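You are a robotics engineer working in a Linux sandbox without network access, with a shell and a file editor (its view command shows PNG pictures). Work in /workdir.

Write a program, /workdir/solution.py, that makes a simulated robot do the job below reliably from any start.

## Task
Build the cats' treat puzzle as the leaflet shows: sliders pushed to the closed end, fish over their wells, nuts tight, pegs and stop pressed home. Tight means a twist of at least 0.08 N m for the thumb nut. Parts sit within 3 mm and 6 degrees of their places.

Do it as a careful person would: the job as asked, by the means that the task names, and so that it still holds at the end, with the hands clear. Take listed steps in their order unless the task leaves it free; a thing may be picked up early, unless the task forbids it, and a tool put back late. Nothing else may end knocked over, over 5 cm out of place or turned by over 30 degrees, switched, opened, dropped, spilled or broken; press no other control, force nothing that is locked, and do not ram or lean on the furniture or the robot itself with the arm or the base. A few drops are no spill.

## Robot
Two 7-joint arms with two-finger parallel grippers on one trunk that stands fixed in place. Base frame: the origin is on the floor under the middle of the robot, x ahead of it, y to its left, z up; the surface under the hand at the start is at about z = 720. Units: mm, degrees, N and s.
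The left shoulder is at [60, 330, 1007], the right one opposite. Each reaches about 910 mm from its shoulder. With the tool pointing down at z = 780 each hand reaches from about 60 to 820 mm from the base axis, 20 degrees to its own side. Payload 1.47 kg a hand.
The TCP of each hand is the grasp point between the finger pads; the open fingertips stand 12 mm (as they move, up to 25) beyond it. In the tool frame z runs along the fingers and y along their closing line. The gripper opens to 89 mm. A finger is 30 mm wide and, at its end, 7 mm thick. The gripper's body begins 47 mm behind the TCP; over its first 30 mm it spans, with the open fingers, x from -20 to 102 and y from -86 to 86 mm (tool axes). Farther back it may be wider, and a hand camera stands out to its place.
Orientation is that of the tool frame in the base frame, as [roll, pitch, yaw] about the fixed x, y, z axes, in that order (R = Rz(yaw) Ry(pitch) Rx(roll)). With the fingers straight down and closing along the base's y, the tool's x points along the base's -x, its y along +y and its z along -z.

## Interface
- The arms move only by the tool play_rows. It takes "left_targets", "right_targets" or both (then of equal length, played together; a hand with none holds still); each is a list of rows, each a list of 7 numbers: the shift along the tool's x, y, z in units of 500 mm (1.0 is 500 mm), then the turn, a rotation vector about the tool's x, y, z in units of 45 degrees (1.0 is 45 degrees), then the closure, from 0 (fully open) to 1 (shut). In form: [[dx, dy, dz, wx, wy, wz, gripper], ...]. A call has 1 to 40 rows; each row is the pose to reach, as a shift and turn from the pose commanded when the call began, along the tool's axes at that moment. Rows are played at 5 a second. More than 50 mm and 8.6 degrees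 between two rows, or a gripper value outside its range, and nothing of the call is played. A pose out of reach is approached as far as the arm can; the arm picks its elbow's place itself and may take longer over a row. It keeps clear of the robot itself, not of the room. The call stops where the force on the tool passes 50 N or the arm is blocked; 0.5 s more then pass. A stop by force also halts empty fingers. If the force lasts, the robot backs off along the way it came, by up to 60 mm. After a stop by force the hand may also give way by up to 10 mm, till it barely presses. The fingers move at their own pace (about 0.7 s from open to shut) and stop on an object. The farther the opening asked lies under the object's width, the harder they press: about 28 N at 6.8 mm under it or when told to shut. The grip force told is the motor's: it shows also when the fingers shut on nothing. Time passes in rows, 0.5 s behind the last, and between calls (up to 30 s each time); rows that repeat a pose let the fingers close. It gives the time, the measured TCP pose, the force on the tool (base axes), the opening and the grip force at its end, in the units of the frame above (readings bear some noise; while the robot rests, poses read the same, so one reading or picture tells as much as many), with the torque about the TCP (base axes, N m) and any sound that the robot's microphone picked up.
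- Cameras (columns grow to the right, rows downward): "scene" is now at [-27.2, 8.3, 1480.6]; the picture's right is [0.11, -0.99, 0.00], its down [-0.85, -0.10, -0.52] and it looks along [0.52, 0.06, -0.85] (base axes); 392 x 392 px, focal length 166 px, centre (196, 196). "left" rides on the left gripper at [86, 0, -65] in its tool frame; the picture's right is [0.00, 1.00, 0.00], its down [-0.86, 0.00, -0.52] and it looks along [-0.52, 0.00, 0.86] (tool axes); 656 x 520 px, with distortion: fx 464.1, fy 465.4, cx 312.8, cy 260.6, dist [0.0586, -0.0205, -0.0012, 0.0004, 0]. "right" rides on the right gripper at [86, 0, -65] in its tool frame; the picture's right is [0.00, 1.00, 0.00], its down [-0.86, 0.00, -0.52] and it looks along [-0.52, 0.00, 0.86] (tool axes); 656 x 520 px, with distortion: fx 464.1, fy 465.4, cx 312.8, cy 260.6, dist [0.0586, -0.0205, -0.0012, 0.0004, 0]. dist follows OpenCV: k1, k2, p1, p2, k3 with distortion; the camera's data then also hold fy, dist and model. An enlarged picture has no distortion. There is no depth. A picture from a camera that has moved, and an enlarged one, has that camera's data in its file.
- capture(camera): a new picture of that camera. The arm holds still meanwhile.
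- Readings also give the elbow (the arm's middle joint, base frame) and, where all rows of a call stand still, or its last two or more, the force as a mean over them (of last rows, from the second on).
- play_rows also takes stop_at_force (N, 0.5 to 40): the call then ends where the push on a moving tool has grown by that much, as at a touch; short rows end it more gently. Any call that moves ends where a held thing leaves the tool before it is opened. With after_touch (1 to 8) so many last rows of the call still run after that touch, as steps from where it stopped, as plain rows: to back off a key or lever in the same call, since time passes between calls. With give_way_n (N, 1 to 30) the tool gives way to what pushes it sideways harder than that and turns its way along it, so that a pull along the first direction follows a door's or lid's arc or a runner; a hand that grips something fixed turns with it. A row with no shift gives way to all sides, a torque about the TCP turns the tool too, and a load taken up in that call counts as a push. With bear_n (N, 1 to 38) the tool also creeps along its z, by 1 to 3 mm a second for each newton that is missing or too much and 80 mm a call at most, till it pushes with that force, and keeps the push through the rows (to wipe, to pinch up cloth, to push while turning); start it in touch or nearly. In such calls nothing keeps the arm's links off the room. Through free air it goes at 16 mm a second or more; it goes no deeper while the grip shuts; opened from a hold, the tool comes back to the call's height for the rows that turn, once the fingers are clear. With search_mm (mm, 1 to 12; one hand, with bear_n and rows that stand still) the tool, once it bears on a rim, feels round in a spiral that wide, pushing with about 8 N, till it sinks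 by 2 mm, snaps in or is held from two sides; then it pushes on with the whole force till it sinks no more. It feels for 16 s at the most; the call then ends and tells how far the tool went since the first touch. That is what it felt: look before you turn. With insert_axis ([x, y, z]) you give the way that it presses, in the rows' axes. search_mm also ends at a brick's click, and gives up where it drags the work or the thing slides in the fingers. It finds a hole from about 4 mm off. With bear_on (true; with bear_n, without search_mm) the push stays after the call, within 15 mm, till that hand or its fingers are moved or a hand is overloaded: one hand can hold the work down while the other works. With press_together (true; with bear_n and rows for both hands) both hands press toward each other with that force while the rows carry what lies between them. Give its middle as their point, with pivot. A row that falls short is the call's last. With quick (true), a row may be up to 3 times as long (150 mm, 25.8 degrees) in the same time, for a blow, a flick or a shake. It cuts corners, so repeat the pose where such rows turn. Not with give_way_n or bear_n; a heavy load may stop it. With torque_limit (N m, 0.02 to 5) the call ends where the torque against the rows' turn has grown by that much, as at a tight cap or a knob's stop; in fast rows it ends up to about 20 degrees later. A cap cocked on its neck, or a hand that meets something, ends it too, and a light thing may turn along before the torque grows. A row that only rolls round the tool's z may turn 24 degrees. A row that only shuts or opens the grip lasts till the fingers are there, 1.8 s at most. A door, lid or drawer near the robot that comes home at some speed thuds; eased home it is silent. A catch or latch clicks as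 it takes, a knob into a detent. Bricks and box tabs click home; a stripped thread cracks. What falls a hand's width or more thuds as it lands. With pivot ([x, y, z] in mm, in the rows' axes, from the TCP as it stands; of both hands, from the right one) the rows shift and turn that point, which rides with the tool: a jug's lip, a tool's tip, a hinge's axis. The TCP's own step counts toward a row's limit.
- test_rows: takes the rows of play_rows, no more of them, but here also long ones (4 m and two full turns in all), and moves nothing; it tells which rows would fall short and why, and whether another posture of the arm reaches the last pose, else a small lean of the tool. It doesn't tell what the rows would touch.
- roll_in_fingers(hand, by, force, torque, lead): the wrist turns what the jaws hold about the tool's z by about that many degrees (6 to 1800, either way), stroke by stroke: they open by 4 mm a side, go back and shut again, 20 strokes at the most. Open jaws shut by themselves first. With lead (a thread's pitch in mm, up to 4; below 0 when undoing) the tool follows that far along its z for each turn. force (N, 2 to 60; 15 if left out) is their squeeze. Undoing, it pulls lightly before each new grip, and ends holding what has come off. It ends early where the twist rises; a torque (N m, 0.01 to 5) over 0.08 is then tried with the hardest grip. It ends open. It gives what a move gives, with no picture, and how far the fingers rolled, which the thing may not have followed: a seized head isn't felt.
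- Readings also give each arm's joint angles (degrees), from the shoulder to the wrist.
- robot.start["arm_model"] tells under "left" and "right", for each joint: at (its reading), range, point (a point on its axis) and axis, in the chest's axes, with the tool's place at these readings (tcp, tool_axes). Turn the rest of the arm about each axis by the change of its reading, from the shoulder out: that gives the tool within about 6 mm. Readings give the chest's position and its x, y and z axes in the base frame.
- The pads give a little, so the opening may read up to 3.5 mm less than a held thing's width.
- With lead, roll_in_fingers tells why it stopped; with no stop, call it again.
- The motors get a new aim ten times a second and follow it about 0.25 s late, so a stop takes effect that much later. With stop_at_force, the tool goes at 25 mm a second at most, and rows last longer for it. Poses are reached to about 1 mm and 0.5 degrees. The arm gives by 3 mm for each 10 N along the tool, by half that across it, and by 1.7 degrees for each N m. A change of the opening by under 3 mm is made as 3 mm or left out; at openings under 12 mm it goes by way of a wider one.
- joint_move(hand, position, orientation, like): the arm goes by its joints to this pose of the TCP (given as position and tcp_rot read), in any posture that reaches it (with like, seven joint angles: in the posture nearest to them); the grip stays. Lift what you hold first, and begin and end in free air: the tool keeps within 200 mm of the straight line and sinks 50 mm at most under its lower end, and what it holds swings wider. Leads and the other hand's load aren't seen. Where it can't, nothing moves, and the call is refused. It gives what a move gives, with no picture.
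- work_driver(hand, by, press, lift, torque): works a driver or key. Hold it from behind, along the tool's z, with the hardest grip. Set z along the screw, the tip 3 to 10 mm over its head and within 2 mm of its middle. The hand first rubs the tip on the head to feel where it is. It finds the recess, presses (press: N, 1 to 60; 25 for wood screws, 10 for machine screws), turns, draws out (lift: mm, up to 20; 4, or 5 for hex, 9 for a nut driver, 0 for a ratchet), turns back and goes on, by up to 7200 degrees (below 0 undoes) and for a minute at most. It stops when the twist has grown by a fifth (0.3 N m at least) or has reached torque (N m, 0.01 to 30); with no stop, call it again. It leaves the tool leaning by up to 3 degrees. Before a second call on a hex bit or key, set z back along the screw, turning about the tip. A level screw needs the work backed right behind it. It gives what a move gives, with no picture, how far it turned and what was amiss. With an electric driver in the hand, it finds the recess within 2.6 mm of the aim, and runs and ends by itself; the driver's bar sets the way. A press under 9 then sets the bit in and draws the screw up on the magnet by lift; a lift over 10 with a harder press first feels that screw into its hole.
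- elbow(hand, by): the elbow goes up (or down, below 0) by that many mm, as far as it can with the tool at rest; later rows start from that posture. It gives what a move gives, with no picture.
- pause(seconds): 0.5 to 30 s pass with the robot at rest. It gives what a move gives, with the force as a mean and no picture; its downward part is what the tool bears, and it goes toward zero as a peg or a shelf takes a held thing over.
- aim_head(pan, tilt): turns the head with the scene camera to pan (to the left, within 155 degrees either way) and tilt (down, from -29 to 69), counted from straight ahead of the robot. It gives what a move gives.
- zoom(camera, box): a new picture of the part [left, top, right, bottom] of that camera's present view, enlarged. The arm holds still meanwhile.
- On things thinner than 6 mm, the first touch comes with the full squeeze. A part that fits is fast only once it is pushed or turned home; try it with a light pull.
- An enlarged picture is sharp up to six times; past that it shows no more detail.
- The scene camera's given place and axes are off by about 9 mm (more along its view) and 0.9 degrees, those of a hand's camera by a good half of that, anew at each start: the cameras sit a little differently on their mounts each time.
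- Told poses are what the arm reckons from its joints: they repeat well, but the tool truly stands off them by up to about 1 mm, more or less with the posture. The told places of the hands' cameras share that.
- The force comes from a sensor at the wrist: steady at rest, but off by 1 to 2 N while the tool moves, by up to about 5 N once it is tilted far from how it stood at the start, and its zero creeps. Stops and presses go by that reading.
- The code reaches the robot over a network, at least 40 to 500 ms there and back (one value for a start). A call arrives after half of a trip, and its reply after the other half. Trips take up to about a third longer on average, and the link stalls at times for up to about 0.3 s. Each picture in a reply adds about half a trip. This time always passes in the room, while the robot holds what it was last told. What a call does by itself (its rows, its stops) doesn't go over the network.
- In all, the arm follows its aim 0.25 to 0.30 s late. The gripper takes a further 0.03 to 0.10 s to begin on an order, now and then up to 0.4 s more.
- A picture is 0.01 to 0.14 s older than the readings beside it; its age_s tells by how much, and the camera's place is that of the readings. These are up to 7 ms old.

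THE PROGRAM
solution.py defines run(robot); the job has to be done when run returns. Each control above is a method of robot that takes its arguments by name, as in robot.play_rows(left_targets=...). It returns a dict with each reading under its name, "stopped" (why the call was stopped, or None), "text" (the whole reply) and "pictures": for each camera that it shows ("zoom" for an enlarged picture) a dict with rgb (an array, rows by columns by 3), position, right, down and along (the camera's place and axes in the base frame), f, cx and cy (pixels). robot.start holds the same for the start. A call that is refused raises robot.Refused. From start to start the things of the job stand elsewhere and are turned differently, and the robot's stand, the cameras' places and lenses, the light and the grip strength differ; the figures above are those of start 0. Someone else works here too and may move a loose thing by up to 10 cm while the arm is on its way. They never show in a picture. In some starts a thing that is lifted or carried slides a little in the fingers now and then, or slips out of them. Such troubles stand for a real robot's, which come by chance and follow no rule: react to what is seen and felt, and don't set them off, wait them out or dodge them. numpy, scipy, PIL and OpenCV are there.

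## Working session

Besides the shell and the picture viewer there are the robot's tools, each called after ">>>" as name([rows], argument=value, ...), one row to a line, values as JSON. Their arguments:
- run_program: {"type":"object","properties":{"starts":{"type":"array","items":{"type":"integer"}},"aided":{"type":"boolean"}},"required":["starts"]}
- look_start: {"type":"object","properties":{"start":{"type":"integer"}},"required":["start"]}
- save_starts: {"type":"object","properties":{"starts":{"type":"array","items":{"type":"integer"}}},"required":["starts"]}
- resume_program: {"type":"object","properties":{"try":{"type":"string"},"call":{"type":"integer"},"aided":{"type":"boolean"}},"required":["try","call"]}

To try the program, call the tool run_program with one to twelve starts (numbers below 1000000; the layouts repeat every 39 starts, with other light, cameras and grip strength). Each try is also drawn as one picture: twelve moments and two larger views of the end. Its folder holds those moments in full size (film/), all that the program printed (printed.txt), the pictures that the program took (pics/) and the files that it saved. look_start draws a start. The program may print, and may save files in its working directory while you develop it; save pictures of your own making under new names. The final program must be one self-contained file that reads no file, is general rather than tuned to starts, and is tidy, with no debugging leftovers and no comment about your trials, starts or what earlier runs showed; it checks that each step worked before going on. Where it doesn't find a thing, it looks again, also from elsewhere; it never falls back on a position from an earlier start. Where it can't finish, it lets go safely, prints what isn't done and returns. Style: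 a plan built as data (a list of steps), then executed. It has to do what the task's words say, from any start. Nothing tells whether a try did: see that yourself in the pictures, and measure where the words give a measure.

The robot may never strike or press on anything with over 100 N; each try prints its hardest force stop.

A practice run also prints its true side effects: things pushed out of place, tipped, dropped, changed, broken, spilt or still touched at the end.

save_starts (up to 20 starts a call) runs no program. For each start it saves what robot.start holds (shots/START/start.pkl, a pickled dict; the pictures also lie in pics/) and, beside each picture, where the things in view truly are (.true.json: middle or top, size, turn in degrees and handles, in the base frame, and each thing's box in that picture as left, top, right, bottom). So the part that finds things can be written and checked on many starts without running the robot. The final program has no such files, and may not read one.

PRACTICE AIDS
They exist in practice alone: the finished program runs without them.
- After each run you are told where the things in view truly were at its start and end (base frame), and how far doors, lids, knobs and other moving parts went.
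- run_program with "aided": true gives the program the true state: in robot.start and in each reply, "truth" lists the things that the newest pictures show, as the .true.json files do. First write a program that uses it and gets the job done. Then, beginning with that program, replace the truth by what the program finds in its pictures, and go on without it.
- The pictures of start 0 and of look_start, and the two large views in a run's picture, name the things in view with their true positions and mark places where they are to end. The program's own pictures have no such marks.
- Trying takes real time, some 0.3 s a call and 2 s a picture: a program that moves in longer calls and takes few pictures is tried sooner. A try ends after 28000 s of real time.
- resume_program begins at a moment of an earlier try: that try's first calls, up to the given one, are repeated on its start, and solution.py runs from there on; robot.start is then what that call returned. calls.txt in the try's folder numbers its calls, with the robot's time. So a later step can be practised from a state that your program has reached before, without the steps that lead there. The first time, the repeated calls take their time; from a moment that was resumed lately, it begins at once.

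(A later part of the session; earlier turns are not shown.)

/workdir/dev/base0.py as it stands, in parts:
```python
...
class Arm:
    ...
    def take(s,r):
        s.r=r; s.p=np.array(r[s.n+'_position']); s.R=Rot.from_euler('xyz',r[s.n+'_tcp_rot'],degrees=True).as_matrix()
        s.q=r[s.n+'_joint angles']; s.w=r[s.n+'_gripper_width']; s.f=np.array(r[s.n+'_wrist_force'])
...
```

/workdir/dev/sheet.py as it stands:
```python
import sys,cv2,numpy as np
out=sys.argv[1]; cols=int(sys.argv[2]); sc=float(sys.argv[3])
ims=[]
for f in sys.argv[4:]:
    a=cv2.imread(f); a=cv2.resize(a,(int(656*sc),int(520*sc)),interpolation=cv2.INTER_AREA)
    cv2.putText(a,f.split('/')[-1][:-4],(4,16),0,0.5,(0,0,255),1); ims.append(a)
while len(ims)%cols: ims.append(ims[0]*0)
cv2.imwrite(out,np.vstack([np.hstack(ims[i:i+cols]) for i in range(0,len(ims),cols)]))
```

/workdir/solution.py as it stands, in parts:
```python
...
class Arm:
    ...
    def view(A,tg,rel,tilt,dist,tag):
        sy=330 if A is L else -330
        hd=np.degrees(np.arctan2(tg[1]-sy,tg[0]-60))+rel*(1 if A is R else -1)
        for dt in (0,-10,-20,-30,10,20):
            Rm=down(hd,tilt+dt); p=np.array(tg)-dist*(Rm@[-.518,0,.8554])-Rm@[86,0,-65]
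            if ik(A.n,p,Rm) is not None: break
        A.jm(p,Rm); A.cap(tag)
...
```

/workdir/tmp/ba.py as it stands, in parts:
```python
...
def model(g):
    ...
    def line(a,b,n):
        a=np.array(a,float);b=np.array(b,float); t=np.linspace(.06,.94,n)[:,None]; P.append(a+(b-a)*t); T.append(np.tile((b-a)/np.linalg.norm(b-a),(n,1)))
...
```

```bash
cd /workdir; ls runs; cat runs/*_start8/printed.txt | cut -c1-200; tail -qn1 runs/0{07,08,09,10,11,12}*/printed.txt
```

```text
002_start1
004_start0
005_start0
006_start0
007_start1
007_start10
007_start17
007_start2
007_start28
007_start8
left jm [ 651.  377. 1050.] err [ 0.2 -0.3  0.2] [ -5.   1.   0. 114.  -0.  34.  -0.] [1.6, 1.3, -6.2, 113.9, 0.3, 34.1, -0.4] 4.0 None [] 
left jm [ 396.  399. 1052.] err [-0.8  0.2  0.2] [-12. -48.  -0. 150.  -0.  52.  -0.] [-11.7, -48.1, 0.0, 150.7, 0.0, 52.1, -0.1] 6.3 None [] 
left jm [ 230.  620. 1030.] err [-0.7  0.6  0.2] [-60. -37.   1. 142.   0.  65.  -0.] [-58.7, -36.7, -1.0, 141.7, -0.4, 64.8, 0.7] 8.7 None [] 
right jm [ 545.   53. 1007.] err [ 0.3  0.  -0. ] [  34.   40.    4.   52.    4.   95. -138.] [31.6, 40.3, 7.6, 52.4, 2.1, 94.8, -137.0] 11.0 None [] 
right jm [602.  53. 983.] err [ 0.2 -0.8 -0.4] [ 19.  33.  15.  75.  11.  65. -68.] [19.0, 32.4, 15.0, 75.0, 11.0, 64.8, -67.7] 13.8 None [] 
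right jm [ 544.   43. 1027.] err [-0.7 -0.  -0.2] [ 51.   8.  -9. 109. -32.  39.  58.] [47.5, 7.5, -5.0, 109.3, -32.8, 39.0, 58.9] 17.6 None [] 
right jm [ 651. -377. 1050.] err [ 0.   1.  -0.4] [ -5.   1.  -0. 114.   0.  34.   0.] [16.2, 1.3, -20.8, 114.0, 0.6, 34.0, -0.4] 21.0 None [] 
right jm [ 396. -399. 1052.] err [ 0.3  0.4 -0.2] [-12. -48.   0. 150.   0.  52.   0.] [-11.9, -47.5, 0.2, 150.2, 0.4, 52.4, -0.3] 24.2 None [] 
[ 396.3 -398.8 1052. ] [396.3, -398.7, 1051.9] [ 446.6 -408.3 1146.4] [ 446.6 -408.3 1146.4]
right jm [ 230. -620. 1030.] err [0.5 0.1 0.2] [-60. -37.   1. 142.   0.  65.   0.] [-58.8, -36.6, -0.6, 141.6, -0.4, 65.0, 0.6] 28.2 None [] 
left jm [ 547.   36. 1007.] err [ 0.1 -0.8 -0.5] [  27.   26.    2.   75.    6.   87. -140.] [27.6, 25.9, 1.1, 74.9, 6.1, 87.0, -139.4] 32.1 None [] 
left jm [602.  43. 983.] err [ 0.3 -0.4  0.1] [  9.  22.  16.  91.  14.  60. -70.] [9.1, 21.5, 15.6, 90.9, 14.2, 60.1, -70.2] 34.8 None [] 
left jm [ 544.   45. 1027.] err [-0.2  0.2 -0.1] [ 26.  -2.  10. 120. -35.  38.  62.] [26.5, -1.6, 9.4, 119.8, -34.2, 38.3, 61.1] 38.8 None [] 
{'joint_move': (12, np.float64(4.63)), 'capture': (11, np.float64(1.81)), 'pause': (1, np.float64(2.01))} 77.60224771499634
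{'joint_move': (12, np.float64(4.54)), 'capture': (11, np.float64(1.88)), 'pause': (1, np.float64(2.02))} 77.37998270988464
{'joint_move': (12, np.float64(4.1)), 'capture': (11, np.float64(1.49)), 'pause': (1, np.float64(1.8))} 67.78670716285706
{'joint_move': (12, np.float64(4.69)), 'capture': (11, np.float64(2.04)), 'pause': (1, np.float64(2.67))} 81.55378937721252
{'joint_move': (12, np.float64(4.29)), 'capture': (11, np.float64(1.5)), 'pause': (1, np.float64(1.74))} 70.10305976867676
{'joint_move': (12, np.float64(5.44)), 'capture': (11, np.float64(2.17)), 'pause': (1, np.float64(2.48))} 91.75662469863892
{'joint_move': (12, np.float64(4.63)), 'capture': (11, np.float64(1.81)), 'pause': (1, np.float64(2.01))} 77.60224771499634tail: cannot open 'runs/008*/printed.txt' for reading: No such file or directory
tail: cannot open 'runs/009*/printed.txt' for reading: No such file or directory
tail: cannot open 'runs/010*/printed.txt' for reading: No such file or directory
tail: cannot open 'runs/011*/printed.txt' for reading: No such file or directory
tail: cannot open 'runs/012*/printed.txt' for reading: No such file or directory
```

```bash
cd /workdir; python3 dev/sheet.py tmp/a.png 4 0.6 $(ls runs/007_start28/pics/*right.png | sed -n '2p;4p;5p') $(ls runs/007_start28/pics/*left.png | sed -n '2p') $(ls runs/007_start10/pics/*right.png | sed -n '3p;5p;6p') $(ls runs/007_start10/pics/*left.png | sed -n '2p')  $(ls runs/007_start17/pics/*right.png | sed -n '2p;5p') $(ls runs/007_start17/pics/*left.png | sed -n '3p;5p')
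```

```text
(no output)
```

View /workdir/tmp/a.png

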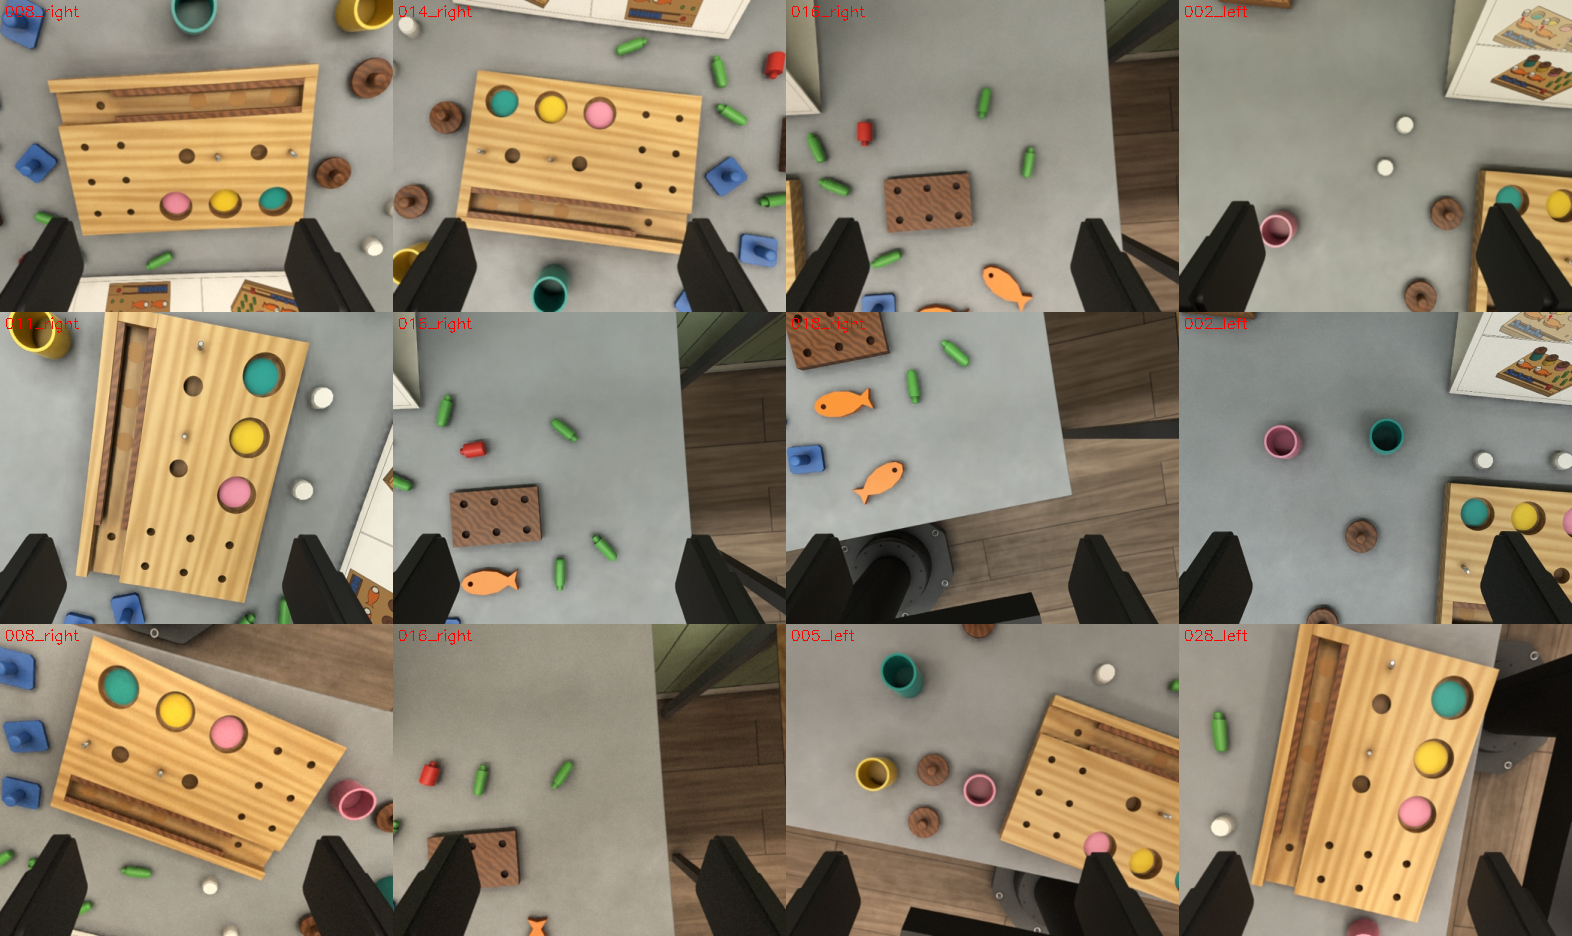

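```bash
cd /workdir; mkdir -p src; cat > src/a_head.py <<'E'
"""Build the cats' treat puzzle in the order of its leaflet.

The hand cameras are calibrated on the board and on the fingers, and the table is surveyed.
Each step of PLAN then takes one part: a grasp that suits both ends of the trip is chosen with
a model of the arms, the part is looked at before it is taken and again in the fingers over its
place, it is set in by feel, and the result is checked in a picture.

Poses are 4 x 4 matrices in the base frame. Units are mm, degrees and N.
"""
import itertools
from collections import namedtuple

import cv2
import numpy as np
from scipy.ndimage import map_coordinates
from scipy.optimize import least_squares
from scipy.spatial.transform import Rotation

TABLE = 720.0
UP = np.array([0.0, 0.0, 1.0])


class Trouble(Exception):
    """Something did not go as planned; the step may be tried again."""


# ---------------------------------------------------------------- poses

def shift(x=0.0, y=0.0, z=0.0):
    pose = np.eye(4)
    pose[:3, 3] = x, y, z
    return pose


def turn(axis, angle):
    """The pose turned by angle about the x, y or z axis; angle may be an array."""
    i, j = {"x": (1, 2), "y": (2, 0), "z": (0, 1)}[axis]
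    angle = np.radians(angle)
    pose = np.zeros(np.shape(angle) + (4, 4)) + np.eye(4)
    pose[..., i, i] = pose[..., j, j] = np.cos(angle)
    pose[..., j, i] = np.sin(angle)
    pose[..., i, j] = -np.sin(angle)
    return pose


def from_vector(vector):
    """The pose of a shift and a rotation vector."""
    pose = shift(*vector[:3])
    pose[:3, :3] = cv2.Rodrigues(np.radians(np.array(vector[3:6], float)))[0]
    return pose


def to_vector(pose):
    return np.r_[pose[:3, 3], Rotation.from_matrix(pose[:3, :3]).as_rotvec(degrees=True)]


def inverse(pose):
    result = np.eye(4)
    result[:3, :3] = pose[:3, :3].T
    result[:3, 3] = -pose[:3, 3] @ pose[:3, :3]
    return result


def placed(pose, points):
    return np.asarray(points, float) @ pose[:3, :3].T + pose[:3, 3]


def raised(pose, height):
    return shift(z=height) @ pose


def gap(a, b):
    """The distance and the angle between two poses."""
    vector = to_vector(inverse(a) @ b)
    return np.linalg.norm(vector[:3]), np.linalg.norm(vector[3:])


def wrap(angle):
    return (angle + 180.0) % 360.0 - 180.0


def heading(vector):
    return np.degrees(np.arctan2(vector[1], vector[0]))


def angle_between(a, b):
    return np.degrees(np.arctan2(np.linalg.norm(np.cross(a, b)), np.dot(a, b)))


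def pointing(side, lean=0.0):
    """Fingers down, the camera's side toward the heading side, fingers leant to that side."""
    return turn("z", side) @ turn("x", 180.0) @ turn("y", lean)


E
cat > src/b_shapes.py <<'E'
# ---------------------------------------------------------------- the kit

def ring(radius, z, x=0.0, y=0.0, count=32):
    angles = np.linspace(0, 2 * np.pi, count, endpoint=False)
    return np.c_[x + radius * np.cos(angles), y + radius * np.sin(angles), np.full(count, z)]


def turned(*profile):
    """The corners of a convex body of revolution, from (radius, z) pairs."""
    return np.vstack([ring(radius, z) for radius, z in profile])


def prism(half_outline, low, high):
    """The corners of a convex plate that is symmetric about its x axis."""
    return np.array([(x, side * y, z) for x, y in half_outline for side in (1, -1)
                     for z in (low, high)], float)


def block(xs, ys, zs):
    return np.array(list(itertools.product(xs, ys, zs)), float)


# The board's frame: origin on the table under its middle, x toward the channel's open end.
BOARD_HALF = (160.0, 110.0)
BOARD_TOP = 30.0
FLOOR = 16.0
CHANNEL_Y, CHANNEL_HALF, CHANNEL_END, LIPS_END = -75.0, 20.75, -145.0, 88.0
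BAY_X = 124.0
STOP_HOLE = (107.0, CHANNEL_Y)
PEG_HOLES = [(x, y) for x in (85.0, 132.0) for y in (75.0, 25.0, -25.0)]
STUDS = [(-135.0, -5.0), (-40.0, -5.0)]
STUD_TOP = 49.0
WELLS = [(-95.0, -5.0), (0.0, -5.0)]
RECESSES = {"teal cup": (-120.0, 70.0), "yellow cup": (-50.0, 70.0), "pink cup": (20.0, 70.0)}
HOLE_RADIUS, WELL_RADIUS, RECESS_RADIUS = 5.25, 11.0, 23.6
CUP_HEIGHTS = {"teal cup": 54.0, "yellow cup": 42.0, "pink cup": 32.0}
STEM = 10.0

E
cat > src/c_vision.py <<'E'
# ---------------------------------------------------------------- pictures

# Typical (red / green, blue / green) of each material under white light.
COLOURS = {
    "grey": [(1.0, 1.0)],
    "wood": [(1.25, 0.57), (1.38, 0.48), (1.12, 0.62)],
    "brown": [(1.6, 0.65), (1.85, 0.55)],
    "blue": [(0.55, 1.65), (0.68, 1.4)],
    "green": [(0.55, 0.4), (0.65, 0.55)],
    "teal": [(0.25, 0.9), (0.45, 0.92)],
    "red": [(4.5, 0.85), (3.2, 0.85)],
    "orange": [(1.8, 0.32), (1.55, 0.45)],
    "yellow": [(1.2, 0.2), (1.05, 0.3)],
    "pink": [(1.65, 1.15), (2.0, 1.3), (1.4, 1.08)],
}
DARK = 45.0


def camera_pose(picture):
    pose = shift(*picture["position"])
    axes = np.c_[picture["right"], picture["down"], picture["along"]]
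    pose[:3, :3] = Rotation.from_matrix(axes).as_matrix()
    return pose


class View:
    """A picture with its camera."""

    def __init__(self, picture, correction=np.eye(4), gains=None):
        self.told = camera_pose(picture)
        self.pose = self.told @ correction
        self.focal = np.array([picture["f"], picture.get("fy", picture["f"])])
        self.centre = np.array([picture["cx"], picture["cy"]]) - 0.5
        self.dist = np.array(picture.get("dist", np.zeros(5)), float)
        rgb = cv2.GaussianBlur(picture["rgb"].astype(np.float32), (0, 0), 0.7)
        self.gains = self.white_balance(rgb) if gains is None else gains
        self.rgb = rgb * self.gains
        self.shape = rgb.shape[:2]
        self.dark = self.rgb.max(axis=2) < DARK
        self.labels = self.classify()

    @staticmethod
    def white_balance(rgb):
        """The gains that make the table grey."""
        pixels = rgb[::4, ::4].reshape(-1, 3)
        top, bottom = pixels.max(axis=1), pixels.min(axis=1)
        greys = pixels[(top > 70) & (top < 215) & (bottom > 0.76 * top)]
        if len(greys) < 100:
            return np.ones(3, np.float32)
        return np.median(greys[:, 1:2] / greys, axis=0)

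    def classify(self):
        ratios = np.log((self.rgb[..., ::2] + 4) / (self.rgb[..., 1:2] + 4))
        labels, best = np.zeros(self.shape, np.uint8), np.full(self.shape, np.inf, np.float32)
        for label, shades in enumerate(COLOURS.values()):
            for red, blue in np.log(shades).astype(np.float32):
                distance = (ratios[..., 0] - red) ** 2 + 0.6 * (ratios[..., 1] - blue) ** 2
                labels[distance < best] = label
                best = np.minimum(best, distance)
        return labels

    def mask(self, colour):
        return (self.labels == list(COLOURS).index(colour)) & ~self.dark

    def project(self, points, camera=None):
        """Pixels of points; those far outside the field of view land far outside the picture."""
        local = placed(inverse(self.pose if camera is None else camera), points)
        x, y = np.moveaxis(local[..., :2] / np.maximum(local[..., 2:], 5.0), -1, 0)
        k1, k2, p1, p2 = self.dist[:4]
        r2 = np.minimum(x * x + y * y, 1.2)
        radial = 1 + k1 * r2 + k2 * r2 * r2
        u = x * radial + 2 * p1 * x * y + p2 * (r2 + 2 * x * x)
        v = y * radial + 2 * p2 * x * y + p1 * (r2 + 2 * y * y)
        return np.stack([u, v], axis=-1) * self.focal + self.centre

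    def rays(self, pixels):
        scaled = (np.reshape(pixels, (-1, 1, 2)) - self.centre) / self.focal
        ideal = cv2.undistortPoints(scaled, np.eye(3), self.dist)[:, 0]
        return np.c_[ideal, np.ones(len(ideal))] @ self.pose[:3, :3].T

    def on_level(self, pixels, z):
        """Where the rays of pixels meet the level z."""
        rays, eye = self.rays(pixels), self.pose[:3, 3]
        return eye + rays * ((z - eye[2]) / np.minimum(rays[:, 2:], -1e-3))

    def inside(self, pixels, margin=3):
        return ((pixels > margin) & (pixels < np.array(self.shape[::-1]) - 1 - margin)).all(axis=-1)

    def sample(self, image, pixels):
        return map_coordinates(image, [pixels[..., 1], pixels[..., 0]], order=1, mode="nearest",
                               output=np.float32)

    def silhouette(self, pieces, pose, camera=None):
        """The pixels that a body of convex pieces covers."""
        image = np.zeros(self.shape, np.uint8)
        for piece in pieces:
            pixels = np.clip(self.project(placed(pose, piece), camera), -4000, 4000)
            hull = cv2.convexHull(np.round(pixels * 16).astype(np.int32))
            cv2.fillConvexPoly(image, hull, 1, shift=4)
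        return image.astype(bool)


# ---------------------------------------------------------------- fitting models to edges

STEP = 0.5
Matches = namedtuple("Matches", "points pixels normals tried")


def strongest(response, steps, least):
    """Per row, where the response peaks (near the middle is preferred) and whether it counts."""
    rows = np.arange(len(response))
    weighted = response * (1 - 0.5 * (steps / steps[-1]) ** 2)
    k = weighted[:, 1:-1].argmax(axis=1) + 1
    before, peak, after = (response[rows, k + i] for i in (-1, 0, 1))
    bend = np.minimum(before - 2 * peak + after, -1e-6)
    offsets = steps[k] + STEP * np.clip((before - after) / (2 * bend), -1, 1)
    return offsets, peak > least


def match_falls(view, image, points, outward, pose, reach, ground, camera=None):
    """Match model edges to places where image falls on leaving the material marked in ground."""
    pixels = view.project(placed(pose, points), camera)
    along = view.project(placed(pose, points + 0.1 * np.cross(outward[:, 3:], outward[:, :3])),
                         camera) - pixels
    across = view.project(placed(pose, points + 0.1 * outward[:, :3]), camera) - pixels
    normals = along[:, ::-1] * [1, -1]
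    normals *= np.sign((normals * across).sum(axis=1, keepdims=True))
    normals /= np.linalg.norm(normals, axis=1, keepdims=True) + 1e-9
    steps = np.arange(-reach - 1, reach + 1.01, STEP)
    lines = pixels[:, None] + normals[:, None] * steps[:, None]
    fall = view.sample(image, lines - normals[:, None]) - view.sample(image, lines + normals[:, None])
    fall *= view.sample(ground, lines - 3 * normals[:, None]) > 0.5
    offsets, good = strongest(fall, steps, 10.0)
    tried = view.inside(pixels, reach + 4) & (view.sample(ground, lines).max(axis=1) > 0.5)
    good &= tried
    found = pixels + normals * offsets[:, None]
    return Matches(points[good], found[good], normals[good], int(tried.sum()))


def misfit(view, matches, pose, camera=None):
    """How many pixels each matched edge lies off its model."""
    pixels = view.project(placed(pose, matches.points), camera)
    return ((pixels - matches.pixels) * matches.normals).sum(axis=1)


def solve(residuals, start, sigmas, softness=0.6):
    """Robust least squares; sigmas tell how far from zero each unknown is expected."""
    def whole(x):
        errors = residuals(x)
        damped = np.sign(errors) * softness * np.sqrt(np.log1p((errors / softness) ** 2))
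        return np.r_[damped, x / sigmas]
    return least_squares(whole, start, method="lm", max_nfev=12 * (len(start) + 1)).x


def straight_edge(a, b, outward, spacing=8.0, face=UP):
    """Points along an edge of a face, each with the direction off the face and its normal."""
    count = max(3, int(np.linalg.norm(np.subtract(b, a)) / spacing))
    points = np.linspace(a, b, count + 2)[1:-1]
    return np.c_[points, np.tile(np.r_[outward, face], (count, 1))]


def hole_edge(centre, radius, z, count=16):
    return np.c_[ring(radius, z, *centre, count), -ring(1.0, 0.0, count=count), np.tile(UP, (count, 1))]


def board_edges():
    (x, y), z = BOARD_HALF, BOARD_TOP
    inner, outer = CHANNEL_Y + CHANNEL_HALF, CHANNEL_Y - CHANNEL_HALF
    lines = [((-x, -y), (x, -y), (0, -1)), ((-x, y), (x, y), (0, 1)), ((-x, -y), (-x, y), (-1, 0)),
             ((x, inner), (x, y), (1, 0)), ((CHANNEL_END, inner), (LIPS_END, inner), (0, -1)),
             ((CHANNEL_END, outer), (LIPS_END, outer), (0, 1)),
             ((CHANNEL_END, outer), (CHANNEL_END, inner), (1, 0))]
    return np.vstack([straight_edge((*a, z), (*b, z), (*outward, 0)) for a, b, outward in lines]
                     + [hole_edge(centre, HOLE_RADIUS, z) for centre in PEG_HOLES]
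                     + [hole_edge(centre, WELL_RADIUS, z) for centre in WELLS]
                     + [hole_edge(centre, RECESS_RADIUS, z, 24) for centre in RECESSES.values()]
                     + [hole_edge(STOP_HOLE, HOLE_RADIUS, FLOOR)])


BOARD_EDGES = board_edges()


def match_board(view, pose, reach, camera=None):
    return match_falls(view, view.rgb[..., 0], BOARD_EDGES[:, :3], BOARD_EDGES[:, 3:], pose, reach,
                       view.mask("wood").astype(np.uint8), camera)

E
cat > dev/lib.py <<'E'
import glob
_g={}
exec(compile(''.join(open(f).read() for f in sorted(glob.glob('/workdir/src/*.py'))),'solution','exec'),_g)
globals().update(_g)
import numpy as np, pickle, json
np.set_printoptions(suppress=True,linewidth=170,precision=2)
E
cat > tmp/cal.py <<'E'
import sys; sys.path.insert(0,'dev')
from lib import *
out={}
for run in sorted(glob.glob('runs/007_*')):
    d=pickle.load(open(run+'/log.pkl','rb'))
    tb=[t for t in d['start']['truth'] if t['name']=='puzzle board'][0]
    B0=shift(*tb['centre'][:2],720)@turn('z',tb['yaw'])
    for k in 'RL':
        logs=[l for l in d[k]]
        V=[View(l['pic']) for l in logs]
        n=len(V); x=np.zeros(9+6*n); sig=np.r_[[50,50,50],[5,5,5,1,1,1],np.tile([.5,.5,.5,.03,.03,.03],n)]*.25
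        def unpack(x):
            return B0@shift(x[0],x[1])@turn('z',x[2]),[v.told@from_vector(x[3:9])@from_vector(x[9+6*i:15+6*i]) for i,v in enumerate(V)]
        for reach in (14,8,4,2,2):
            B,C=unpack(x); M=[match_board(v,B,reach,c) for v,c in zip(V,C)]
            def res(x):
                B,C=unpack(x); return np.concatenate([misfit(v,m,B,c) for v,m,c in zip(V,M,C)])
            x=solve(res,x,sig*4,reach/4)
        T=[shift(*l['p']) for l in logs]
        for t,l in zip(T,logs): t[:3,:3]=l['R']
        M0=from_vector(np.mean([to_vector(inverse(t)@v.told) for t,v in zip(T,V)],0))
        print(run[-7:],k,x[:3],x[3:9],np.median(abs(res(x))).round(2),[f'{len(m.points)}/{m.tried}' for m in M],to_vector(M0@from_vector(x[3:9])),V[0].gains,abs(x[9:].reshape(-1,6)[:,:3]).max().round(1))
        out[run,k]=(unpack(x),M0@from_vector(x[3:9]),M)
import dill
E
sed -i 's/^import dill/pickle.dump({k:(v[0],v[1]) for k,v in out.items()},open("tmp\/cal.pkl","wb"))/' tmp/cal.py; time python3 tmp/cal.py
```

```text
_start1 R [-0.51  0.25 -0.22] [  1.15   1.1  -11.53  -0.46   0.12   0.51] 0.14 ['406/406', '390/391', '406/406', '0/0', '0/0'] [ 90.96   0.83 -74.8  -25.06 -24.54  87.96] [0.95 1.   1.07] 0.3
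_start1 L [ 0.15 -0.09  0.18] [ 2.25  0.76  3.55  0.19 -0.14 -0.1 ] 0.19 ['128/130', '161/162', '406/406', '396/396', '406/406'] [ 84.39   2.35 -62.71 -24.19 -24.38  87.59] [1.01 1.   1.04] 0.4
start10 R [-0.79 -0.53 -0.  ] [ 4.62 -1.51 -2.48 -0.06  0.03 -0.09] 0.16 ['406/406', '397/397', '406/406', '0/0', '0/0'] [ 88.91   4.37 -65.44 -24.49 -24.46  87.35] [1.02 1.   1.04] 0.2
start10 L [-0.2  -0.75 -0.01] [ 0.15  1.04  4.17  0.04 -0.12  0.1 ] 0.14 ['117/124', '102/102', '405/406', '393/393', '406/406'] [ 83.8    0.18 -62.53 -24.3  -24.44  87.63] [1.04 1.   1.02] 0.3
start17 R [ 0.78 -0.32 -0.1 ] [-3.01  2.4  -2.97 -0.02 -0.31 -0.3 ] 0.25 ['406/406', '386/390', '406/406', '0/0', '0/0'] [ 86.    -3.07 -67.84 -24.1  -24.7   87.33] [0.95 1.   1.12] 0.3
start17 L [ 0.48 -0.08 -0.21] [ 2.64 -2.93 -2.01  0.41 -0.3  -0.24] 0.26 ['34/34', '262/270', '406/406', '400/400', '406/406'] [ 90.49   2.95 -66.15 -23.76 -24.39  87.48] [0.95 1.   1.1 ] 0.3
_start2 R [-0.48 -0.66 -0.22] [-1.51 -0.76 -2.55  0.49  0.45  0.1 ] 0.18 ['406/406', '406/406', '406/406', '0/0', '0/0'] [ 88.08  -1.24 -65.92 -24.41 -23.64  87.57] [0.99 1.   1.09] 0.6
_start2 L [-0.01 -1.18 -0.49] [-2.54 -3.49 -6.87 -0.03 -0.16 -0.36] 0.14 ['215/222', '121/122', '402/402', '405/406', '406/406'] [ 93.2   -2.49 -70.01 -24.24 -24.58  87.23] [1.01 1.   1.08] 0.4
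start28 R [-0.3  -1.09  0.03] [  1.39  -0.64 -11.37   0.54  -0.16  -0.05] 0.27 ['403/404', '406/406', '403/403', '17/17', '0/0'] [ 92.39   1.03 -73.7  -23.88 -24.11  87.56] [0.98 1.   1.08] 0.2
start28 L [-0.28  1.68  0.01] [-1.85  4.81 -2.3   0.21 -0.14 -0.24] 0.27 ['64/71', '64/64', '404/405', '399/399', '400/400'] [ 84.13  -1.85 -70.13 -24.06 -24.43  87.36] [1.  1.  1.1] 0.7
_start8 R [-0.76 -0.53  0.08] [ 0.77  4.75  5.3   0.11 -0.06  0.26] 0.2 ['406/406', '390/390', '406/406', '0/0', '0/0'] [ 79.7    0.45 -61.8  -24.34 -24.31  87.95] [1.01 1.   0.99] 0.2
_start8 L [ 0.73 -0.27 -0.06] [ 1.5   1.74 -5.15 -0.77  0.18 -0.13] 0.2 ['89/95', '48/48', '406/406', '392/392', '402/402'] [ 88.13   1.64 -71.04 -25.13 -24.9   87.44] [1. 1. 1.] 0.2
real	1m31.999s
user	0m58.080s
sys	0m9.867s
```

```bash
cd /workdir; cat > tmp/fing.py <<'E'
import sys; sys.path.insert(0,'dev')
from lib import *
cal=pickle.load(open('tmp/cal.pkl','rb'))
tiles=[]
for (run,k),(_,M) in cal.items():
    d=pickle.load(open(run+'/log.pkl','rb'))
    V=[View(l['pic']) for l in d[k]]
    br=np.max([v.rgb.max(2) for v in V],0); v=V[0]
    row=[]
    for s in(-1,1):
        X,Z=np.meshgrid(np.arange(-25,25,.1),np.arange(20,-15,-.1))
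        P=np.stack([X,0*X+s*44.4,Z],-1)
        im=v.sample(br,v.project(P,M))
        dark=im<(35+np.median(im[:20]))/2
        xs=[X[0,dark[i].argmax()] for i in range(130,220,10)]
        zs=[Z[dark[:,j].argmax(),0] for j in range(160,340,10)]
        # near tip edge on plane x=+15
        Y,Z2=np.meshgrid(np.arange(35,65,.1),np.arange(20,-15,-.1))
        im2=v.sample(br,v.project(np.stack([0*Y+15,s*Y,Z2],-1),M)); d2=im2<(35+np.median(im2[:20]))/2
        z2=[Z2[d2[:,j].argmax(),0] for j in range(105,135,5)]
        row+=[np.mean(xs),np.mean(zs),np.mean(z2)]
        if len(tiles)<2: tiles.append(np.hstack([im,im2]))
    print(run[-7:],k,np.array(row))
cv2.imwrite('tmp/a.png',np.vstack(tiles).clip(0,255).astype('u1'))
E
python3 tmp/fing.py
```

```text
_start1 R [-13.54   9.17   9.68 -15.99  10.08   8.97]
_start1 L [-14.21  10.08  10.37 -12.31   8.5    9.58]
start10 R [-12.6    8.88   9.77 -15.61  10.74  10.03]
start10 L [-13.44   8.52   9.22 -13.59   8.82   9.38]
start17 R [-12.81   8.84   9.72 -13.91  10.16  10.67]
start17 L [-14.48   9.56   9.6  -14.31   9.79   9.48]
_start2 R [-13.77   9.27   9.57 -14.28   9.85   9.83]
_start2 L [-15.29  10.61   9.9  -12.83   8.53   9.57]
start28 R [-12.97   8.49   8.92 -15.47  10.52   9.38]
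start28 L [-13.32  10.73  11.45 -14.18  11.34  11.7 ]
_start8 R [-12.63   8.86   9.82 -14.5   10.52  10.53]
_start8 L [-13.03   9.51  10.2  -14.27   9.97  10.02]
```

View /workdir/tmp/a.png

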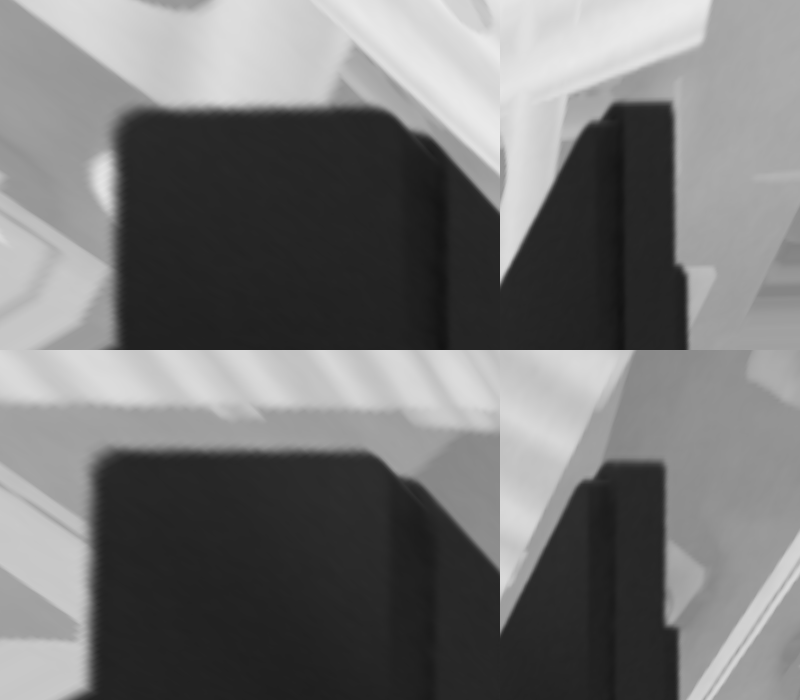

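```bash
cd /workdir; python3 - <<'E'
s=open('src/c_vision.py').read()
a=s.index('def solve('); b=s.index('def straight_edge')
s=s[:a]+'''def solve(residuals, start, sigmas, softness, rounds=3):
    """Robust Gauss-Newton; sigmas tell how far from zero each unknown is expected."""
    x, sigmas = np.array(start, float), np.asarray(sigmas, float)
    errors = residuals(x)
    slopes = np.array([residuals(x + step) - errors for step in 0.01 * np.eye(len(x))]).T / 0.01
    for _ in range(rounds):
        weighted = slopes.T / (1 + (errors / softness) ** 2) / EDGE_NOISE ** 2
        x -= np.linalg.solve(weighted @ slopes + np.diag(sigmas ** -2), weighted @ errors + x / sigmas ** 2)
        errors = residuals(x)
    return x


'''+s[b:]
s=s.replace('STEP = 0.5\n','STEP = 0.5\nEDGE_NOISE = 1.5\n')
s+='''
def finger_edges():
    """Edges of the fully open fingers in the tool's frame, as the hand camera sees them."""
    edges = []
    for side in (1, -1):
        y, inward = side * 45.3, (0, -side, 0)
        edges += [straight_edge((-12, y, 11.1), (12, y, 11.1), UP, 1.2, inward),
                  straight_edge((-16, y, -10), (-16, y, 8), (-1, 0, 0), 1.2, inward),
                  straight_edge((15, side * 46, 9.9), (15, side * 51, 9.9), UP, 0.4, (1, 0, 0))]
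    return np.vstack(edges)


FINGER_EDGES = finger_edges()


def match_outline(view, mask, pieces, pose, reach, hidden):
    """Match the outline of a body of convex pieces to the rim of mask, outside hidden."""
    hulls = []
    for piece in pieces:
        pixels = view.project(placed(pose, piece))
        order = cv2.convexHull(pixels.astype(np.float32), returnPoints=False)[:, 0]
        sides = np.roll(pixels[order], -1, axis=0) - pixels[order]
        lengths = np.linalg.norm(sides, axis=1) + 1e-9
        hulls.append((piece[order], pixels[order], sides[:, ::-1] * [1, -1] / lengths[:, None], lengths))
    spacing = max(2.0, sum(hull[3].sum() for hull in hulls) / 200)
    points, normals = [], []
    for corners, _, outward, lengths in hulls:
        ends = np.cumsum(lengths)
        marks = np.arange(0, ends[-1], spacing)
        side = np.searchsorted(ends, marks)
        share = (1 - (ends[side] - marks) / lengths[side])[:, None]
        along = corners[side] * (1 - share) + np.roll(corners, -1, axis=0)[side] * share
        beside = view.project(placed(pose, along)) + 2.5 * outward[side]
        free = np.ones(len(along), bool)
        for _, other, directions, _ in hulls:
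            free &= (beside @ directions.T - (other * directions).sum(axis=1)).max(axis=1) > 0
        points.append(along[free])
        normals.append(outward[side][free])
    points, normals = np.vstack(points), np.vstack(normals)
    pixels = view.project(placed(pose, points))
    steps = np.arange(-reach - 1, reach + 1.01, STEP)
    lines, unit = pixels[:, None] + normals[:, None] * steps[:, None], normals[:, None]
    change = np.linalg.norm([view.sample(channel, lines - unit) - view.sample(channel, lines + unit)
                             for channel in np.moveaxis(view.rgb, 2, 0)], axis=0)
    mask, hidden = mask.view(np.uint8), hidden.view(np.uint8)
    change *= (view.sample(mask, lines - 2.5 * unit) > 0.5) & (view.sample(mask, lines + 3 * unit) < 0.5)
    change *= view.sample(hidden, lines + 2 * unit) < 0.5
    offsets, good = strongest(change, steps, 10.0)
    tried = view.inside(pixels) & (view.sample(hidden, pixels + 2 * normals) < 0.5)
    good &= tried
    found = pixels + normals * offsets[:, None]
    return Matches(points[good], found[good], normals[good], int(tried.sum()))

'''
open('src/c_vision.py','w').write(s)
E
cat > tmp/shape.py <<'E'
import sys; sys.path.insert(0,'dev')
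from lib import *
d=pickle.load(open('runs/005_start0/log.pkl','rb'))
B0=shift(488,85,720)@turn('z',-178)
def calib(logs,useb):
    V=[View(l['pic']) for l in logs]
    T=[shift(*l['p']) for l in logs]
    for t,l in zip(T,logs): t[:3,:3]=l['R']
    M0=from_vector(np.mean([to_vector(inverse(t)@v.told) for t,v in zip(T,V)],0))
    V=V[:useb]; n=len(V); x=np.zeros(9+6*n); sig=np.r_[[50,50,50],[5,5,5,1,1,1],np.tile([.5,.5,.5,.03,.03,.03],n)]
    br=np.max([v.rgb.max(2) for v in V],0); v0=V[0]
    def unpack(x): return B0@shift(x[0],x[1])@turn('z',x[2]),[v.told@from_vector(x[3:9])@from_vector(x[9+6*i:15+6*i]) for i,v in enumerate(V)],M0@from_vector(x[3:9])
    for reach in (14,8,4,2,2):
        B,C,Mt=unpack(x); M=[match_board(v,B,reach,c) for v,c in zip(V,C)]
        F=match_falls(v0,-br,FINGER_EDGES[:,:3],FINGER_EDGES[:,3:],np.eye(4),reach*2,(br<70).astype('u1'),Mt)
        def res(x):
            B,C,Mt=unpack(x); return np.concatenate([misfit(v,m,B,c) for v,m,c in zip(V,M,C)]+[misfit(v0,F,np.eye(4),Mt)])
        x=solve(res,x,sig,reach/4)
    print(x[:9],np.median(abs(res(x))),len(F.points),F.tried,np.median(abs(misfit(v0,F,np.eye(4),Mt))))
    return from_vector(x[3:9])
cR=calib(d['R'],11); cL=calib(d['L'],4)
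VR=[View(l['pic'],cR) for l in d['R']]; VL=[View(l['pic'],cL) for l in d['L']]
pickle.dump((cR,cL),open('tmp/c0.pkl','wb'))
def fit(name,V,colour,make,p0,T0):
    x=np.r_[0,0,0,p0]; n=len(V)
    def T(x): return shift(x[0],x[1])@T0[0]@turn('z',x[2])@T0[1]
    for reach in (10,6,4,3,2,2):
        P0=make(*x[3:]); obs=[]
        for v in V:
            hid=cv2.dilate(v.dark.astype('u1'),np.ones((5,5)))>0
            if colour in('teal',): hid[:]=0
            m=match_outline(v,v.mask(colour) if colour!='white' else (v.rgb.min(2)>1.22*np.median(v.rgb.min(2))),P0,T(x),reach,hid)
            allp=np.vstack(P0); 
            # attach to nearest two-vertex blend
            idx=np.argsort(np.linalg.norm(m.points[:,None]-allp[None],axis=2),1)[:,0] if len(m.points) else np.zeros(0,int)
            obs.append((m,idx))
        base=np.vstack(P0); xs=x.copy()
        def res(dx):
            y=xs+dx; D=np.vstack(make(*y[3:]))-base
            return np.concatenate([misfit(v,m._replace(points=m.points+D[i]),T(y)) for v,(m,i) in zip(V,obs)])
        x=xs+solve(res,x*0,np.full(len(x),3.),reach/3)
    print(name,x[:3],x[3:],np.median(abs(res(x-xs))).round(2),[len(m.points) for m,_ in obs])
I=np.eye(4)
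fit('slider',[VR[i] for i in(11,12,13,14,16)],'blue',lambda a,b,c,h,r,H:[prism([(a,b-c),(a-c,b),(c-a,b),(-a,b-c)],0,h),turned((r,h),(r,H-2),(r-2,H))],[25,20,4,7,7.5,32],(shift(507,-114,720)@turn('z',105),I))
fit('peg',[VR[i] for i in(11,12,14,15,16)],'green',lambda r,rs,s,L,c,rt:[turned((r,s),(r,L-c),(rt+(r-rt)*.7,L-c*.3),(rt,L)),turned((rs-.8,0),(rs,1),(rs,s))],[8,5,10,47,4,5],(shift(603,-136,728)@turn('z',108),turn('y',90)@shift(z=-23.5)))
fit('stop',[VR[i] for i in(15,16,13,12)],'red',lambda r,rs,s,L,c:[turned((r,s),(r,L-c),(r-c,L)),turned((rs-.8,0),(rs,1),(rs,s))],[11,5,10,36,1.5],(shift(670,-229,731)@turn('z',165),turn('y',90)@shift(z=-18)))
fit('rack',[VR[i] for i in(16,14,13,11,15)],'brown',lambda a,b,h:[block((-a,a),(-b,b),(0,h))],[65,40,14],(shift(530,-255,720)@turn('z',-90),I))
fit('pink',[VR[i] for i in(0,1,7,8)],'pink',lambda r,h,r2:[turned((r2,0),(r,h))],[23,32,23],(shift(433,263,720),I))
fit('lid',[VL[i] for i in(0,1,3)]+[VR[7],VR[10]],'brown',lambda r,a,b,k,H:[turned((r,a),(r,b)),turned((k,b),(k,H-2),(k-2,H))],[24,4,10,7.5,27],(shift(440,381,720),I))
def rect(v,T,z,xr,yr,s=6):
    X,Y=np.meshgrid(np.arange(-xr,xr,1/s),np.arange(yr,-yr,-1/s)); uv=v.project(placed(T,np.stack([X,Y,0*X+z],-1))).astype('f4')
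    im=cv2.remap(v.rgb,uv[...,0],uv[...,1],cv2.INTER_CUBIC).clip(0,255).astype('u1')
    for x in range(-xr//10*10+10,xr,10): cv2.line(im,((x+xr)*s,0),((x+xr)*s,2000),(0,0,255) if x==0 else(90,90,90))
    for y in range(-yr//10*10+10,yr,10): cv2.line(im,(0,(yr-y)*s),(2000,(yr-y)*s),(0,0,255) if y==0 else(90,90,90))
    return im
a=rect(VR[13],shift(434,-234,720)@turn('z',-85),10,45,25,10); b=rect(VR[16],shift(530,-255,720)@turn('z',-90),14,75,45)
cv2.imwrite('tmp/a.png',np.vstack([a,b])[...,::-1])
v=VR[13]; m=v.mask('orange'); c=max(cv2.findContours(m.astype('u1'),cv2.RETR_LIST,cv2.CHAIN_APPROX_NONE)[0],key=len)
P=placed(inverse(shift(434,-234,720)@turn('z',-85)),v.on_level(cv2.approxPolyDP(c,1.0,True)[:,0].astype(float),730)); print(P[:,:2].round(1).tolist())
E
time python3 tmp/shape.py
```

```text
[ 0.27  0.07 -0.43 -0.74  0.51 -1.85  0.52 -0.11 -0.14] 0.2228626753822862 82 82 0.23719456690486992
[-0.21 -0.06 -0.46 -2.45 -6.8   6.71  0.09 -0.19  0.33] 0.1889000536777928 67 67 0.10337630619041034
slider [ 1.16 -1.   -0.12] [24.06 18.5   2.67  8.65  7.6  33.89] 0.55 [144, 141, 57, 74, 78]
peg [-0.11  0.21 -0.06] [ 7.68  5.26  8.14 46.48  4.71  2.56] 1.09 [70, 95, 144, 155, 60]
stop [-1.06 -0.58 -0.69] [10.71 10.73  6.17 35.88 10.33] 0.31 [122, 33, 0, 0]
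rack [ 1.8  -0.45 -0.1 ] [64.85 39.42 15.69] 0.18 [189, 4, 88, 45, 2]
pink [-0.03 -0.59  0.2 ] [22.65 33.74 22.55] 0.89 [132, 142, 172, 106]
lid [-0.44  0.01 -0.69] [23.92  5.99 10.21  8.47 26.54] 0.37 [49, 118, 0, 59, 28]
[[-39.9, 1.1], [-35.4, -6.8], [-28.7, -10.6], [-19.5, -13.4], [-3.7, -15.0], [3.3, -13.6], [7.9, -13.5], [14.1, -12.0], [22.4, -7.2], [27.6, -5.1], [30.0, -5.3], [41.1, -12.4], [41.4, -10.4], [38.5, 0.3], [41.8, 14.2], [36.5, 11.6], [30.2, 7.4], [26.8, 7.6], [12.9, 15.7], [-3.7, 18.3], [-12.1, 18.1], [-25.2, 15.6], [-35.4, 10.0], [-39.9, 2.3]]
real	0m58.876s
user	0m17.181s
sys	0m25.246s
```

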